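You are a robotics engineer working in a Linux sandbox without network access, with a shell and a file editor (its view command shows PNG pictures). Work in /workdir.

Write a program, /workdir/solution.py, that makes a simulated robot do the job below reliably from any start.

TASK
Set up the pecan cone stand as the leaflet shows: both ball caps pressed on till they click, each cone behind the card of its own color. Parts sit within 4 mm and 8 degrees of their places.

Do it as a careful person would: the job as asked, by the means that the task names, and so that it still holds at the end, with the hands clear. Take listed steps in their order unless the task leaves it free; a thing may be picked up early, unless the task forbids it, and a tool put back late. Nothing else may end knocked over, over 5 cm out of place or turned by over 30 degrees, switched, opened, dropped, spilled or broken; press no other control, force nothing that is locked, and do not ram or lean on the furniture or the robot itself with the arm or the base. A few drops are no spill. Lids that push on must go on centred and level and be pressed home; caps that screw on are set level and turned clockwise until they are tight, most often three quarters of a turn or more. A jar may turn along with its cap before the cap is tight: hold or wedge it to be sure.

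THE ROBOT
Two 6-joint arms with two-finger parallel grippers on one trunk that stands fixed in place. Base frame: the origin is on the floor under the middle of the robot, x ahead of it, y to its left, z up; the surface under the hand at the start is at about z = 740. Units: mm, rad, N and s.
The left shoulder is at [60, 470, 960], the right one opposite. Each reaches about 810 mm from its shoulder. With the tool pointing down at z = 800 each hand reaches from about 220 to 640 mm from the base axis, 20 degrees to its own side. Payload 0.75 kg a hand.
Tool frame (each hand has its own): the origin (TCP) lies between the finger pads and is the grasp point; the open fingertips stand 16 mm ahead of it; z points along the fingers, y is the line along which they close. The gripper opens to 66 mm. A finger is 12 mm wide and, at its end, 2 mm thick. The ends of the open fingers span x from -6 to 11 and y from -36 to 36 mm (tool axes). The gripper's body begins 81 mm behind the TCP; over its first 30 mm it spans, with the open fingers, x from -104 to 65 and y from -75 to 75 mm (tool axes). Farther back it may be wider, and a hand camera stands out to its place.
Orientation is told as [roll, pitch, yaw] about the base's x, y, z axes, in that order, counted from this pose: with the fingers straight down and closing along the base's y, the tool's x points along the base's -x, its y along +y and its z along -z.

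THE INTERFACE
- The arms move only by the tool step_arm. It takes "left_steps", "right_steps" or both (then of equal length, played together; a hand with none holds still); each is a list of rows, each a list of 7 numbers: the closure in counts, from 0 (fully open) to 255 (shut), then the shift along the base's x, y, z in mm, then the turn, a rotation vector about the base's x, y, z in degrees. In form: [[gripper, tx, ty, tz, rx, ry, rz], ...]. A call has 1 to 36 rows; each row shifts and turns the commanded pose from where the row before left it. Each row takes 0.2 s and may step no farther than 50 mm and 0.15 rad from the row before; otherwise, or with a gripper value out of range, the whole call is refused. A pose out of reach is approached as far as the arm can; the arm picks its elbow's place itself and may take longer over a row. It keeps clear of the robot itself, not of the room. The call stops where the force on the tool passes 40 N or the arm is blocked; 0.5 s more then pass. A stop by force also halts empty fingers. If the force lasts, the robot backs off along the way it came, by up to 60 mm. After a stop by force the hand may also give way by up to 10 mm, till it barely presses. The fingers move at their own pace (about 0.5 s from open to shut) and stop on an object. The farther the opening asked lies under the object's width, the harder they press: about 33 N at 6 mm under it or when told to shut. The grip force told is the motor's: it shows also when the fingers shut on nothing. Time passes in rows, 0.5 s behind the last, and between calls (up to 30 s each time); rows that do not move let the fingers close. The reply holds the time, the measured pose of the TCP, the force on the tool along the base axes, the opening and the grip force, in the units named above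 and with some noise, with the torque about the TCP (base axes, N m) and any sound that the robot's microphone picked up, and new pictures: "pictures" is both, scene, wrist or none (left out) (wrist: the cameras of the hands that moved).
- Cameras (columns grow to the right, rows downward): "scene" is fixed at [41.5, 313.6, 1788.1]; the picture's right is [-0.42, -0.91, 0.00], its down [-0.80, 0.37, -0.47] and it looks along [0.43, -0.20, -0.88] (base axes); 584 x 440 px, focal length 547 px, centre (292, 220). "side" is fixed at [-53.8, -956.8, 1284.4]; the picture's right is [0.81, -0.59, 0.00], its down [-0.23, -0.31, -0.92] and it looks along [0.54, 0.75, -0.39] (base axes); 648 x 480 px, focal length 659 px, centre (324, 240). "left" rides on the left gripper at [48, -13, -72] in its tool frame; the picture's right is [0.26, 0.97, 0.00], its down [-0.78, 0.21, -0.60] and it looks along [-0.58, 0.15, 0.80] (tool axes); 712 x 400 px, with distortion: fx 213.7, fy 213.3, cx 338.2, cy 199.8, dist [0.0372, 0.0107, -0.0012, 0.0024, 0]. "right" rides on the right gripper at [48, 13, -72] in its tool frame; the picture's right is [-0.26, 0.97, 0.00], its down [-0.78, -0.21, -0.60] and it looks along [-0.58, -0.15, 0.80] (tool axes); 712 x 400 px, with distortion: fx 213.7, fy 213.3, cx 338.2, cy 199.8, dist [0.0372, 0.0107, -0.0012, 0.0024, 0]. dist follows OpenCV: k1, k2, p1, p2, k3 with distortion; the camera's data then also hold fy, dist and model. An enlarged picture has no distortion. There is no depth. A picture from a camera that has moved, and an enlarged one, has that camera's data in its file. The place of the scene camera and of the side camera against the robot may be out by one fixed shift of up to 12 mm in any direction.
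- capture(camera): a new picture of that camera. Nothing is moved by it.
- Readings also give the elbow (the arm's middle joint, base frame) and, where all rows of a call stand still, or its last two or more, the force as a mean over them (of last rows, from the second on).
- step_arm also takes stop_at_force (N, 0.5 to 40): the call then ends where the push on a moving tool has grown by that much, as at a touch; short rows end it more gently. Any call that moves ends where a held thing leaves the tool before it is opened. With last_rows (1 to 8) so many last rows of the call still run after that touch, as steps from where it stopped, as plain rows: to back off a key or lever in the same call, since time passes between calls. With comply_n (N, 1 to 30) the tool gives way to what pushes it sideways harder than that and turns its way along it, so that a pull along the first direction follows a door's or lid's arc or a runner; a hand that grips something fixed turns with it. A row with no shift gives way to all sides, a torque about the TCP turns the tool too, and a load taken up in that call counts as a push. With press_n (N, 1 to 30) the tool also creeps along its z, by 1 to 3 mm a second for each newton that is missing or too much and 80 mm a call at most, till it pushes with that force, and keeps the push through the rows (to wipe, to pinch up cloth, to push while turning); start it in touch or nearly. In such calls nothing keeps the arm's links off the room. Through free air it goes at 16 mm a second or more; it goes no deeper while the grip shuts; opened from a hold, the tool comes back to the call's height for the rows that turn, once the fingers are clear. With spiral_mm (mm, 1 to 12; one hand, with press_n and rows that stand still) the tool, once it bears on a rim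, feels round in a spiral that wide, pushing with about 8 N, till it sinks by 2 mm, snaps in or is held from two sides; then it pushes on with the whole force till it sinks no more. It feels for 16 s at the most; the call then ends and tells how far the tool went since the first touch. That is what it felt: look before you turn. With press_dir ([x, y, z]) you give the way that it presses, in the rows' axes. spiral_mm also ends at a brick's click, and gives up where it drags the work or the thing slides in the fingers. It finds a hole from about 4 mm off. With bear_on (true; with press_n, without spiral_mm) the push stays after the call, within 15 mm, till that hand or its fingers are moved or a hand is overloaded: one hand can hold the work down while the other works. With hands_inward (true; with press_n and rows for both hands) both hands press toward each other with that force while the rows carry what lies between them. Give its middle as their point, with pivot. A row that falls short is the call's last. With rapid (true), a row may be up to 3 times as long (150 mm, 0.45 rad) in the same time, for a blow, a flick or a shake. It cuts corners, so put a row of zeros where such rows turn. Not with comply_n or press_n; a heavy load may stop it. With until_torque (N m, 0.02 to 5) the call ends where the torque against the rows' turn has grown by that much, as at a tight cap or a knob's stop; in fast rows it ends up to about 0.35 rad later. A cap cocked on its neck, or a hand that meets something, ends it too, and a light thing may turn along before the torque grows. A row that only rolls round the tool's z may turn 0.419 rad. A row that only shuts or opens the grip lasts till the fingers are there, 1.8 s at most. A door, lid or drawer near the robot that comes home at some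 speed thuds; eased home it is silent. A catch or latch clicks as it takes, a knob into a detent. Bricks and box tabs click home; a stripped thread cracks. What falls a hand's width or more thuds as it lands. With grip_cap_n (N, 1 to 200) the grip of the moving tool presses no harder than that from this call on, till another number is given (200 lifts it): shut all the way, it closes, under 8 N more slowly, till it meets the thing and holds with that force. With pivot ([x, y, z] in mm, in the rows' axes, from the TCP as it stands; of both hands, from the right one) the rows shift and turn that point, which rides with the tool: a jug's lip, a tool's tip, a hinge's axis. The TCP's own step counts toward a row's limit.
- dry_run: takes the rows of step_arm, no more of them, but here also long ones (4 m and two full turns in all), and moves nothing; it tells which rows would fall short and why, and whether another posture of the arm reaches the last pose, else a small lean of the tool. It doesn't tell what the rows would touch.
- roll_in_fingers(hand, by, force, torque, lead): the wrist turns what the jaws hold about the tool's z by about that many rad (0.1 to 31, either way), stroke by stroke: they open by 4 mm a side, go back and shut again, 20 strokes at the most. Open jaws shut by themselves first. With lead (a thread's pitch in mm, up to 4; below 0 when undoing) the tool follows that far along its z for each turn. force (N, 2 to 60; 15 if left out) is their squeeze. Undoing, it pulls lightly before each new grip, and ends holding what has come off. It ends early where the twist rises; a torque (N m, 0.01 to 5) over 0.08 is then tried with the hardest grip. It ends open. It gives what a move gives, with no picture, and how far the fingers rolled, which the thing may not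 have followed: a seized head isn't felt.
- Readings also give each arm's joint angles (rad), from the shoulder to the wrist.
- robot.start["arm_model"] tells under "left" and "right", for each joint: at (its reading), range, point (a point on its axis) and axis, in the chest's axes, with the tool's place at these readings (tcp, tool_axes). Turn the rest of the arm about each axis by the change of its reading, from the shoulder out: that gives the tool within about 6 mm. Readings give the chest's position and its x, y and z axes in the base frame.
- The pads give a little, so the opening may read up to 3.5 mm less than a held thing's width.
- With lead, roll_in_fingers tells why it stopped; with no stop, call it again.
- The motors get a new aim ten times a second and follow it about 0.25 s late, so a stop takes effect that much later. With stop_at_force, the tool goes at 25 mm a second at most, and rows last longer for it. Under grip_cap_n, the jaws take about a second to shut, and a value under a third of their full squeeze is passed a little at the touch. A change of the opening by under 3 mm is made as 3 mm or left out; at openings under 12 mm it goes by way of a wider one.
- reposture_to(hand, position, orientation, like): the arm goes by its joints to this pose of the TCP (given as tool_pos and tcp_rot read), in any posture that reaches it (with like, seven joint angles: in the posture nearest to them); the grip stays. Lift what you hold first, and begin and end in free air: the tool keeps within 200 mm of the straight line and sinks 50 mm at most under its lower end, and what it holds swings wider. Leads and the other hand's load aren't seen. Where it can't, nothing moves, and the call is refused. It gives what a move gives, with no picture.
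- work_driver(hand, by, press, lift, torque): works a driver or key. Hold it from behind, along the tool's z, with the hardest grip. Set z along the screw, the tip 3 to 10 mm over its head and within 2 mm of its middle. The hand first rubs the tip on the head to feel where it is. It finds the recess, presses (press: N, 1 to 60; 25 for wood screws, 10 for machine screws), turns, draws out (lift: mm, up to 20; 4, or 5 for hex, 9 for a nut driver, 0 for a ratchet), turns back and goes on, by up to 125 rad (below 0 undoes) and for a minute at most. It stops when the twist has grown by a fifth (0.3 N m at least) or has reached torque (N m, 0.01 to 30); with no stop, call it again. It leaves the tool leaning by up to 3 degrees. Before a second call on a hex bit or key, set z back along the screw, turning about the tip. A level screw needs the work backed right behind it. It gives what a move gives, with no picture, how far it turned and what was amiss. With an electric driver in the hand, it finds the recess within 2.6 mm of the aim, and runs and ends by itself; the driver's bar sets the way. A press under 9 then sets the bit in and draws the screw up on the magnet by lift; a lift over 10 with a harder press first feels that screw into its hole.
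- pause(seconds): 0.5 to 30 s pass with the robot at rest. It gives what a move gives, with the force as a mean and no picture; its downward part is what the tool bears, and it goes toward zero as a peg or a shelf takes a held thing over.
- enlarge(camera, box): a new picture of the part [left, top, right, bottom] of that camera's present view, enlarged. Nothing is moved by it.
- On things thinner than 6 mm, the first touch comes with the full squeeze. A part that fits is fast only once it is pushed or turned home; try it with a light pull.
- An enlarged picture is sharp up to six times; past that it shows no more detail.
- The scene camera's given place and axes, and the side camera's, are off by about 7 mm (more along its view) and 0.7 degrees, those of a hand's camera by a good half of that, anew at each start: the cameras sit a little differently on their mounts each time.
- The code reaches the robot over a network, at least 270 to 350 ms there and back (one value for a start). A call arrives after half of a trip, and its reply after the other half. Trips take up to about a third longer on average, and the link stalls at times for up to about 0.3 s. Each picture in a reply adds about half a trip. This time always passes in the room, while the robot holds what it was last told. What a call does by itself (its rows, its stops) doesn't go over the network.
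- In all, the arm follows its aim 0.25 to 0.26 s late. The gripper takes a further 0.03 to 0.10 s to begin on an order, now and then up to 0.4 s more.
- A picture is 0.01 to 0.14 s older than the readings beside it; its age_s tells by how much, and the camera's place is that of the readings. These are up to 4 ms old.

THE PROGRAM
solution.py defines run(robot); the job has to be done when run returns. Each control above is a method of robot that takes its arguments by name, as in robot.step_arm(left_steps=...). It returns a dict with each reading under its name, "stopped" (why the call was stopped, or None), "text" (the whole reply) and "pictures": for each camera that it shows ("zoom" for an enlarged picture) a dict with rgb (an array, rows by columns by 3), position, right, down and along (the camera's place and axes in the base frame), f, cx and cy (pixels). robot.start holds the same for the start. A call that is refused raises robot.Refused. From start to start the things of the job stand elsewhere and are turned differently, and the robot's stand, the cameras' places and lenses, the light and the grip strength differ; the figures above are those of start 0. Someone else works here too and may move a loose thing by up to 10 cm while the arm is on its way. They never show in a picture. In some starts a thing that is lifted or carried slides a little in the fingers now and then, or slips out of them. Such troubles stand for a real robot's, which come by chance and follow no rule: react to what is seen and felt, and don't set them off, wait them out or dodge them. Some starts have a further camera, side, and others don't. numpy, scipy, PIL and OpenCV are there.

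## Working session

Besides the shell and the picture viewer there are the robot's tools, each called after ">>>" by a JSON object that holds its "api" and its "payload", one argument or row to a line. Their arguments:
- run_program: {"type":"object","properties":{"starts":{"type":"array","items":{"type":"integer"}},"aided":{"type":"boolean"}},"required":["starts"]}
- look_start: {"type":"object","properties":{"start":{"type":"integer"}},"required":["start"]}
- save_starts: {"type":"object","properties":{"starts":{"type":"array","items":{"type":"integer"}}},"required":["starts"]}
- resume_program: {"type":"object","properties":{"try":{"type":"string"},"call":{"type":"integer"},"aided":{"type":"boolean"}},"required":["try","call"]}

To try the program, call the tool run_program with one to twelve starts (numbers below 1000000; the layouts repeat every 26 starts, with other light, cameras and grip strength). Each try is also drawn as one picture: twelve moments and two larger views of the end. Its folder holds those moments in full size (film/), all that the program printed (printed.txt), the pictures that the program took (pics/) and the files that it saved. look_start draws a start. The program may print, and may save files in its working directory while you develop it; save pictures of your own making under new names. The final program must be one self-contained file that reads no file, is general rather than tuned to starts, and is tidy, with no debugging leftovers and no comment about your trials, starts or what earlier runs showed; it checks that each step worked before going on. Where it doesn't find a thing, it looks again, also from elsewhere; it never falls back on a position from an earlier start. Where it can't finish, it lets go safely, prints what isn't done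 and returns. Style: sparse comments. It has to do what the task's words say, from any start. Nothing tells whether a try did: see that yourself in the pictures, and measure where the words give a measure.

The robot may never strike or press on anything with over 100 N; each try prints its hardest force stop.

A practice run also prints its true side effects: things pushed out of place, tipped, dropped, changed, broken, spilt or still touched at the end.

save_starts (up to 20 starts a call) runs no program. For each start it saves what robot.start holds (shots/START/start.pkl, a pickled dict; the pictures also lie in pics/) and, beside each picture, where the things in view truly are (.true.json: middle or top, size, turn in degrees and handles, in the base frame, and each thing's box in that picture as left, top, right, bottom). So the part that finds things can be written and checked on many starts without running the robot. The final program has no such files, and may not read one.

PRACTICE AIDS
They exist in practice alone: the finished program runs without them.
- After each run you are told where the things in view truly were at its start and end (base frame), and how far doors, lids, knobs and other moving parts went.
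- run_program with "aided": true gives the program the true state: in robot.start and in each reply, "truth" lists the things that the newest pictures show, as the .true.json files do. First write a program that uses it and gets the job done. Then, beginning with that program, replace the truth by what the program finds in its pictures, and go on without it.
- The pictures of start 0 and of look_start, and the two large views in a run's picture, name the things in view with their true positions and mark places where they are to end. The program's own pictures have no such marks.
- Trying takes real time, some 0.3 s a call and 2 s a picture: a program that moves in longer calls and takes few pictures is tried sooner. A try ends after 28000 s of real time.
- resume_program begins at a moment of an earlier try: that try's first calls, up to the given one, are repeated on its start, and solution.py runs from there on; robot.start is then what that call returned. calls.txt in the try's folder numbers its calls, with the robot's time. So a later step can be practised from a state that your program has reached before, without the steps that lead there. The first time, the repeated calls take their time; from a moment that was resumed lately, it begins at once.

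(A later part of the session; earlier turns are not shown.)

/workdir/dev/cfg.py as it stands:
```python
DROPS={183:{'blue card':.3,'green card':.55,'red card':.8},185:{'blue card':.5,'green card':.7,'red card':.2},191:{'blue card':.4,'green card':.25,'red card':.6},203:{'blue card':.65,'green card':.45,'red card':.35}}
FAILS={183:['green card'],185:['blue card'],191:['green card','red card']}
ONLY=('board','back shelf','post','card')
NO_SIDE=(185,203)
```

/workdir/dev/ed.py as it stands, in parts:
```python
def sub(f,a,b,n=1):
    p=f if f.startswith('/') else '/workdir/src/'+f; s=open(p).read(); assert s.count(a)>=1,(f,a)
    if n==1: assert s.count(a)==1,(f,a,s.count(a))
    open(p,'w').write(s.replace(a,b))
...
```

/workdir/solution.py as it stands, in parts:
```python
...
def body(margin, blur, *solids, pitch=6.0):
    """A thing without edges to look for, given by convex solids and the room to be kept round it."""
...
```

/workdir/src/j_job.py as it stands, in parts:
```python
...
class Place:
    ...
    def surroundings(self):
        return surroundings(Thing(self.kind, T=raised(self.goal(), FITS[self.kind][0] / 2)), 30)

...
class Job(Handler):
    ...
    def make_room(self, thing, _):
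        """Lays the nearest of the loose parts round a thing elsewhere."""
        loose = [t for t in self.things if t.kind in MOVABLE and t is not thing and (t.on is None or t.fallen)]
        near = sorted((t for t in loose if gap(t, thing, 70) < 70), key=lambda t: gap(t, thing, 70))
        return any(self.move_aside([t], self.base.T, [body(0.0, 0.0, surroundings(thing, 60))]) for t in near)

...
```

>>> {"api": "run_program", "payload": {
  "starts": [183,185,191,203],
  "aided": true
}}

```text
start 183: the program ran to its end; ended at 1439 s after 661 calls; force stops 0; side effects: none; picture: runs/046_start183/film.png
truly, at the start (base frame, mm): stand base middle [558.0, 71.0, 748.0], turned -90.0 degrees; end board middle [506.0, -129.0, 812.0], turned -90.0 degrees; cone shelf middle [290.0, 131.0, 745.0], turned -91.0 degrees; sign post middle [548.0, -229.0, 788.0], turned -90.0 degrees; end board middle [506.0, -179.0, 812.0], turned -90.0 degrees; cone shelf middle [400.0, 61.0, 745.0], turned -88.0 degrees; sign post middle [464.0, -229.0, 788.0], turned -90.0 degrees; sign board middle [754.0, -259.0, 762.0], turned -35.0 degrees; red pecan cone middle [405.0, 255.0, 753.0], turned -90.0 degrees; red pecan cone middle [565.0, 331.0, 753.0], turned -90.0 degrees; red flavor card middle [511.0, -293.0, 766.0], turned -90.0 degrees; green pecan cone middle [405.0, 331.0, 753.0], turned -90.0 degrees; green pecan cone middle [565.0, 407.0, 753.0], turned -90.0 degrees; green flavor card middle [559.0, -293.0, 766.0], turned -90.0 degrees; blue pecan cone middle [405.0, 407.0, 753.0], turned -90.0 degrees; blue pecan cone middle [565.0, 255.0, 753.0], turned -90.0 degrees
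truly, at the end (base frame, mm): stand base middle [395.0, 53.0, 748.0], turned -21.0 degrees; end board middle [504.0, 26.0, 812.0], turned -21.0 degrees; cone shelf middle [272.0, 355.0, 745.0], turned -90.0 degrees; sign post middle [517.0, 59.0, 908.0], turned -125.0 degrees; end board middle [296.0, 106.0, 812.0], turned -21.0 degrees; cone shelf middle [413.0, 100.0, 861.0], turned 159.0 degrees; sign post middle [309.0, 140.0, 908.0], turned -111.0 degrees; sign board middle [754.0, -259.0, 762.0], turned -35.0 degrees; red pecan cone middle [405.0, 255.0, 753.0], turned -90.0 degrees; red pecan cone middle [565.0, 331.0, 753.0], turned -90.0 degrees; red flavor card middle [306.0, 8.0, 766.0], turned 159.0 degrees; green pecan cone middle [405.0, 331.0, 753.0], turned -90.0 degrees; green pecan cone middle [565.0, 407.0, 753.0], turned -90.0 degrees; green flavor card middle [371.0, -13.0, 766.0], turned 159.0 degrees; blue pecan cone middle [405.0, 407.0, 753.0], turned -90.0 degrees; blue pecan cone middle [565.0, 255.0, 753.0], turned -90.0 degrees
the blue card slipped out (test); looking again
the green card slipped out (test); looking again
/workdir/dev/hooks.py:77: RuntimeWarning: invalid value encountered in arccos
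  lean=lambda T:f'{np.degrees(np.arccos(-T[2,2])):.0f}'
does not go in (test); looking again
the green card sits awkwardly in the fingers; looking again
the red card slipped out (test); looking again
not done: front shelf, left ball cap, right ball cap, blue back cone, green back cone, red back cone, sign, blue front cone, green front cone, red front cone

start 185: the program ran to its end; ended at 1436 s after 627 calls; force stops 0; side effects: none; picture: runs/046_start185/film.png
truly, at the start (base frame, mm): stand base middle [582.0, -5.0, 748.0], turned -179.0 degrees; end board middle [470.0, -158.0, 812.0], turned -95.0 degrees; cone shelf middle [309.0, 26.0, 745.0], turned -85.0 degrees; sign post middle [503.0, -262.0, 788.0], turned -95.0 degrees; end board middle [465.0, -208.0, 812.0], turned -95.0 degrees; cone shelf middle [397.0, 28.0, 745.0], turned -88.0 degrees; sign post middle [419.0, -254.0, 788.0], turned -95.0 degrees; sign board middle [698.0, -205.0, 762.0], turned -168.0 degrees; red pecan cone middle [405.0, 255.0, 753.0], turned -90.0 degrees; red pecan cone middle [565.0, 331.0, 753.0], turned -90.0 degrees; red flavor card middle [459.0, -322.0, 766.0], turned -95.0 degrees; green pecan cone middle [405.0, 331.0, 753.0], turned -90.0 degrees; green pecan cone middle [565.0, 407.0, 753.0], turned -90.0 degrees; green flavor card middle [507.0, -326.0, 766.0], turned -95.0 degrees; blue pecan cone middle [405.0, 407.0, 753.0], turned -90.0 degrees; blue pecan cone middle [565.0, 255.0, 753.0], turned -90.0 degrees
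truly, at the end (base frame, mm): stand base middle [404.0, 40.0, 748.0], turned -39.0 degrees; end board middle [500.0, -19.0, 812.0], turned -39.0 degrees; cone shelf middle [280.0, 327.0, 745.0], turned 90.0 degrees; sign post middle [522.0, 9.0, 908.0], turned -157.0 degrees; end board middle [325.0, 122.0, 812.0], turned -39.0 degrees; cone shelf middle [436.0, 79.0, 861.0], turned -39.0 degrees; sign post middle [348.0, 149.0, 908.0], turned -114.0 degrees; sign board middle [698.0, -205.0, 762.0], turned -168.0 degrees; red pecan cone middle [405.0, 255.0, 753.0], turned -90.0 degrees; red pecan cone middle [565.0, 331.0, 753.0], turned -90.0 degrees; red flavor card middle [306.0, 27.0, 766.0], turned -39.0 degrees; green pecan cone middle [405.0, 331.0, 753.0], turned -90.0 degrees; green pecan cone middle [565.0, 407.0, 753.0], turned -90.0 degrees; green flavor card middle [358.0, -17.0, 766.0], turned -39.0 degrees; blue pecan cone middle [405.0, 407.0, 753.0], turned -90.0 degrees; blue pecan cone middle [565.0, 255.0, 753.0], turned -90.0 degrees
the blue card slipped out (test); looking again
does not go in (test); looking again
the blue card sits awkwardly in the fingers; looking again
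the green card slipped out (test); looking again
the red card slipped out (test); looking again
not done: front shelf, left ball cap, right ball cap, blue back cone, green back cone, red back cone, sign, blue front cone, green front cone, red front cone

start 191: the program ran to its end; ended at 2378 s after 1177 calls; force stops 0; side effects: none; picture: runs/046_start191/film.png
truly, at the start (base frame, mm): stand base middle [570.0, 30.0, 748.0], turned -83.0 degrees; end board middle [475.0, -148.0, 812.0], turned -90.0 degrees; cone shelf middle [306.0, 66.0, 745.0], turned -89.0 degrees; sign post middle [517.0, -248.0, 788.0], turned -90.0 degrees; end board middle [475.0, -198.0, 812.0], turned -90.0 degrees; cone shelf middle [400.0, 75.0, 745.0], turned -98.0 degrees; sign post middle [433.0, -248.0, 788.0], turned -90.0 degrees; sign board middle [754.0, -256.0, 762.0], turned 133.0 degrees; red pecan cone middle [405.0, 255.0, 753.0], turned -90.0 degrees; red pecan cone middle [565.0, 331.0, 753.0], turned -90.0 degrees; red flavor card middle [479.0, -312.0, 766.0], turned -90.0 degrees; green pecan cone middle [405.0, 331.0, 753.0], turned -90.0 degrees; green pecan cone middle [565.0, 407.0, 753.0], turned -90.0 degrees; green flavor card middle [527.0, -312.0, 766.0], turned -90.0 degrees; blue pecan cone middle [405.0, 407.0, 753.0], turned -90.0 degrees; blue pecan cone middle [565.0, 255.0, 753.0], turned -90.0 degrees
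truly, at the end (base frame, mm): stand base middle [410.0, 33.0, 748.0], turned -22.0 degrees; end board middle [519.0, 3.0, 812.0], turned -22.0 degrees; cone shelf middle [613.0, 132.0, 745.0], turned 149.0 degrees; sign post middle [532.0, 37.0, 908.0], turned -128.0 degrees; end board middle [311.0, 88.0, 812.0], turned -22.0 degrees; cone shelf middle [429.0, 80.0, 861.0], turned -22.0 degrees; sign post middle [325.0, 122.0, 908.0], turned -124.0 degrees; sign board middle [754.0, -256.0, 762.0], turned 133.0 degrees; red pecan cone middle [351.0, 503.0, 753.0], turned -90.0 degrees; red pecan cone middle [565.0, 331.0, 753.0], turned -90.0 degrees; red flavor card middle [319.0, -8.0, 766.0], turned -22.0 degrees; green pecan cone middle [405.0, 331.0, 753.0], turned -90.0 degrees; green pecan cone middle [565.0, 407.0, 753.0], turned -90.0 degrees; green flavor card middle [398.0, 186.0, 760.0], turned 135.0 degrees; blue pecan cone middle [405.0, 407.0, 753.0], turned -90.0 degrees; blue pecan cone middle [565.0, 255.0, 753.0], turned -90.0 degrees
the blue card slipped out (test); looking again
the blue card slipped out of the right hand; looking again
the green card slipped out (test); looking again
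does not go in (test); looking again
the green card sits awkwardly in the fingers; looking again
the shelf slipped out of the left hand; looking again
TEST FAILED green card
the red card slipped out (test); looking again
does not go in (test); looking again
the red card sits awkwardly in the fingers; looking again
not done: front shelf, left ball cap, right ball cap, blue back cone, green back cone, red back cone, sign, blue front cone, green front cone, red front cone, green card

start 203: the program ran to its end; ended at 1203 s after 525 calls; force stops 0; side effects: none; picture: runs/046_start203/film.png
truly, at the start (base frame, mm): stand base middle [541.0, 6.0, 748.0], turned -98.0 degrees; end board middle [460.0, -178.0, 812.0], turned -88.0 degrees; cone shelf middle [300.0, 69.0, 745.0], turned -86.0 degrees; sign post middle [505.0, -276.0, 788.0], turned -88.0 degrees; end board middle [462.0, -228.0, 812.0], turned -88.0 degrees; cone shelf middle [395.0, 50.0, 745.0], turned -90.0 degrees; sign post middle [421.0, -279.0, 788.0], turned -88.0 degrees; sign board middle [723.0, -189.0, 762.0], turned 6.0 degrees; red pecan cone middle [405.0, 255.0, 753.0], turned -90.0 degrees; red pecan cone middle [565.0, 331.0, 753.0], turned -90.0 degrees; red flavor card middle [469.0, -341.0, 766.0], turned -88.0 degrees; green pecan cone middle [405.0, 331.0, 753.0], turned -90.0 degrees; green pecan cone middle [565.0, 407.0, 753.0], turned -90.0 degrees; green flavor card middle [517.0, -340.0, 766.0], turned -88.0 degrees; blue pecan cone middle [405.0, 407.0, 753.0], turned -90.0 degrees; blue pecan cone middle [565.0, 255.0, 753.0], turned -90.0 degrees
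truly, at the end (base frame, mm): stand base middle [405.0, 18.0, 748.0], turned -40.0 degrees; end board middle [500.0, -43.0, 812.0], turned -40.0 degrees; cone shelf middle [280.0, 307.0, 745.0], turned 90.0 degrees; sign post middle [524.0, -15.0, 908.0], turned -131.0 degrees; end board middle [328.0, 101.0, 812.0], turned -40.0 degrees; cone shelf middle [437.0, 57.0, 861.0], turned -40.0 degrees; sign post middle [350.0, 129.0, 908.0], turned -145.0 degrees; sign board middle [723.0, -189.0, 762.0], turned 6.0 degrees; red pecan cone middle [405.0, 255.0, 753.0], turned -90.0 degrees; red pecan cone middle [565.0, 331.0, 753.0], turned -90.0 degrees; red flavor card middle [307.0, 7.0, 766.0], turned -40.0 degrees; green pecan cone middle [405.0, 331.0, 753.0], turned -90.0 degrees; green pecan cone middle [565.0, 407.0, 753.0], turned -90.0 degrees; green flavor card middle [359.0, -37.0, 766.0], turned -40.0 degrees; blue pecan cone middle [405.0, 407.0, 753.0], turned -90.0 degrees; blue pecan cone middle [565.0, 255.0, 753.0], turned -90.0 degrees
the blue card slipped out (test); looking again
the green card slipped out (test); looking again
the red card slipped out (test); looking again
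not done: front shelf, left ball cap, right ball cap, blue back cone, green back cone, red back cone, sign, blue front cone, green front cone, red front cone
```

```bash
cd /workdir && export OMP_NUM_THREADS=1 PYTHONPATH=$PYTHONPATH:/workdir/dev && sed -n '/does not go in/,/TEST FAILED/p' runs/046_start191/dev.txt | grep 'TROUBLE\|grasp\|lay \|TEST\|put_up' | cut -c1-110 | head -24; echo; grep -h -A3 'push (5, 5, 5)' runs/046_start{183,185}/dev.txt | grep 'push\|set_f' | cut -c1-100 | head -24; python3 - <<'E'
import cv2,glob,numpy as np
ims=[]
for s in (183,185,191,203):
    f=sorted(glob.glob(f'/workdir/runs/046_start{s}/film/*'))
    im=cv2.imread([x for x in f if x.split('/')[-1].startswith('11_')][0]); ims.append(cv2.resize(im[40:340,130:510],(380,300)))
cv2.imwrite('/tmp/hp.png',np.hstack(ims))
E
```

```text
[554] TROUBLE does not go in (test)
[563] put_up left rack
[563] TROUBLE the green card sits awkwardly in the fingers
[585] grasp left red cone at [346. 257. 741.] lean 29
[599] lay [291. 506. 741.]
[610] grasp left shelf at [277. 330. 740.] lean 30
[625] lay [621. 132. 740.]
[637] grasp left shelf at [621. 131. 740.] lean 30
[655] lay [621. 132. 740.]
[664] grasp left shelf at [621. 132. 740.] lean 30
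[684] lay [621. 132. 740.]
[694] grasp left shelf at [621. 131. 740.] lean 30
[711] lay [621. 132. 740.]
[720] grasp left shelf at [620. 132. 740.] lean 30
[735] lay [621. 132. 740.]
[747] grasp left shelf at [622. 131. 740.] lean 30
[760] lay [621. 132. 740.]
[769] grasp left shelf at [621. 133. 740.] lean 30
[783] lay [621. 132. 740.]
[793] grasp left shelf at [622. 132. 740.] lean 30
[808] lay [621. 132. 740.]
[817] grasp left shelf at [623. 130. 740.] lean 30
[847] lay [621. 132. 740.]
[856] grasp left shelf at [621. 132. 740.] lean 30

[370] push (5, 5, 5) at [ 452.4 -224.2  772.7] F [-0.6, -0.5, 6.7] w 65.5 
[371] set_fingers 0 -> 55.5
[468] push (5, 5, 5) at [ 301.1 -183.   756. ] F [-2.7, -5.5, 6.0] w 65.5 
[469] set_fingers 0 -> 55.5
[620] push (5, 5, 5) at [286.4 -39.6 764.6] F [-2.7, -5.2, 4.3] w 65.5 
[621] set_fingers 0 -> 55.5
[363] push (5, 5, 5) at [ 417.9 -192.5  775.2] F [-0.7, 0.2, 7.2] w 66.0 
[364] set_fingers 0 -> 55.4
[418] push (5, 5, 5) at [362.1 499.7 757.6] F [-7.0, 0.0, 8.8] w 65.8 
[419] set_fingers 0 -> 55.7
[494] push (5, 5, 5) at [337.6 -36.8 764.3] F [-1.3, -4.4, 1.7] w 66.0 
[495] push (5, 5, 5) at [336.  -39.2 760. ] F [-4.8, -6.1, 2.3] w 66.0 
[496] push (5, 5, 5) at [335.9 -39.7 758.6] F [-2.8, -3.8, 2.6] w 66.0 
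[497] push (5, 5, 5) at [335.9 -39.7 758.6] F [-3.8, -6.1, 6.5] w 66.0 
[498] set_fingers 0 -> 55.4
[572] push (5, 5, 5) at [ 436.4 -239.2  773.3] F [2.7, 2.8, 9.5] w 65.8 
[573] set_fingers 0 -> 55.4
```

View /tmp/hp.png

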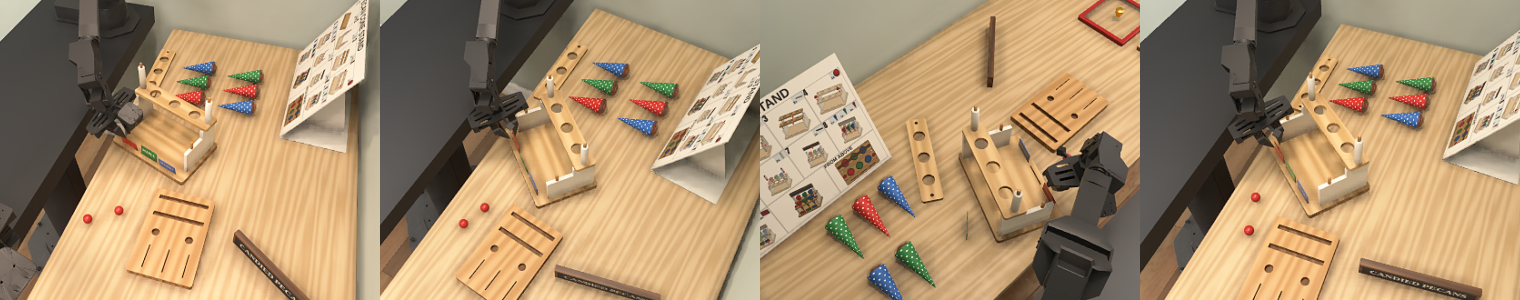

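```bash
cd /workdir && export OMP_NUM_THREADS=1 PYTHONPATH=$PYTHONPATH:/workdir/dev && python3 - <<'E'
from ed import sub
sub('j_job.py','[body(0.0, 0.0, surroundings(thing, 60))]','[body(0.0, 0.0, surroundings(thing, 90))]')
E
: > dev/cfg.py; grep -n '.\{121,\}' src/*.py; (timeout 300 python3 dev/dry.py 8 2>&1 | tail -2 | cut -c1-200) & (timeout 300 python3 dev/dry.py 21 2>&1 | tail -2 | cut -c1-200); wait; python3 dev/mk.py; diff /tmp/solution_043.py solution.py
```

```text
21 ok 26s calls 379 rows 3332 pics 293
   L:shelf10 lay(271,308,0) L:shelf10 lay(260,308,10) L:base15w10.4 slid(391,21,-38) R:board20 >20 R:board20 >20 L:shelf10 >10 L:shelf10 >10 R:cap10 >10 R:cap10 >10 L:cone29 >50 L:cone29 >50 L:cone29 
8 ok 30s calls 377 rows 3205 pics 291
   L:shelf10 lay(271,286,0) L:shelf20 lay(260,286,10) L:base0w10.4 slid(411,7,-36) R:board20 >20 R:board20 >20 L:shelf10 >10 L:shelf10 >10 R:cap10 >10 R:cap10 >10 L:cone29 >50 L:cone29 >50 L:cone29 >5
2843 lines
795c795
<     if thing.paint in (None, "white") or thing.kind == "card":
---
>     if thing.paint in (None, "white") or thing.kind == "card" and not thing.fallen:
797c797
<     return support(traces) * min(1, paint_share(traces, thing) / 0.55)
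---
>     return support(traces) * min(1, paint_share(traces, thing) / (0.35 if thing.kind == "card" else 0.55))
842c842,843
<     freedoms = [Freedom(group, spread(4, 4) if root.fallen else sliding(5, 4), root.middle)]
---
>     play = spread(4, (11, 11, 4) if root.kind == "card" else 4) if root.fallen else sliding(5, 4)
>     freedoms = [Freedom(group, play, root.middle)]
869,871c870,872
<     """Whether a thing touches the table or anything else."""
<     lowest = apply(thing.T, thing.shape.wires)[:, 2].min()
<     return lowest < TABLE + 7 or any(gap(thing, other, 6) < 6 for other in others)
---
>     """Whether a thing touches the table or anything else, and isn't sunk in the table."""
>     height = apply(thing.T, thing.shape.wires)[:, 2].min() - TABLE
>     return height > -4 - thing.shape.radius / 15 and (height < 7 or any(gap(thing, t, 6) < 6 for t in others))
1280a1282,1289
>     def touch_down(self):
>         """Goes on down till the tool bears lightly on something."""
>         for _ in range(4):
>             height = self.T[2, 3]
>             self.push(5, 5, 5)
>             if self.T[2, 3] > height - 0.8:
>                 break
> 
1417a1427,1428
>         if group[0].kind in BLANKS and T[2, 1] < -0.3:
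>             T = T @ at(yaw=np.pi)
2167c2178,2180
<         if arm.load > 8 and not grips.sink:
---
>         if grips.sink:
>             arm.touch_down()
>         elif arm.load > 8:
2321c2334,2340
<         taker.move(thing.T @ taken, speed=8)
---
>         aim = thing.T @ taken
>         for _ in range(4):
>             taker.move(aim, speed=8)
>             miss = taker.miss(thing.T @ taken, TIP)
>             if norm(miss) < thing.shape.box_half.min() + 0.5:
>                 break
>             aim = at(*np.clip(0.6 * miss, -2.5, 2.5)) @ aim
2378a2398,2399
> # how far off the seen place some of the later attempts feel for it
> FEELERS = {7: (0, 1.2), 9: (0, -1.2), 11: (1.2, 0), 13: (-1.2, 0), 15: (0, 2.4), 17: (0, -2.4)}
2606c2627
<         return any(self.move_aside([t], self.base.T, [body(0.0, 0.0, surroundings(thing, 60))]) for t in near)
---
>         return any(self.move_aside([t], self.base.T, [body(0.0, 0.0, surroundings(thing, 90))]) for t in near)
2626,2627c2647,2649
<             self.line_up(arm, lambda: tool(depth + 3), ends(), tolerance, look=look if looking else None)
<             arm.move(tool(depth - (4.5 if place.kind == "card" else 6)), speed=2.5)
---
>             aside = at(*place.goal()[:3, :2] @ FEELERS.get(attempt, (0, 0)))
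>             self.line_up(arm, lambda: aside @ tool(depth + 3), ends(), tolerance, look=look if looking else None)
>             arm.move(aside @ tool(depth - (4.5 if place.kind == "card" else 6)), speed=2.5)
```

```bash
cd /workdir; wc -l solution.py; python3 -c "import ast;ast.parse(open('solution.py').read());print('ok')"; grep -n "open(\|pickle\|truth\|imwrite" solution.py | head; cp solution.py /tmp/solution_047.py; rm -rf /tmp/src_047; cp -r src /tmp/src_047; ls runs | tail -5
```

```text
2843 solution.py
ok
045_start174
046_start183
046_start185
046_start191
046_start203
```

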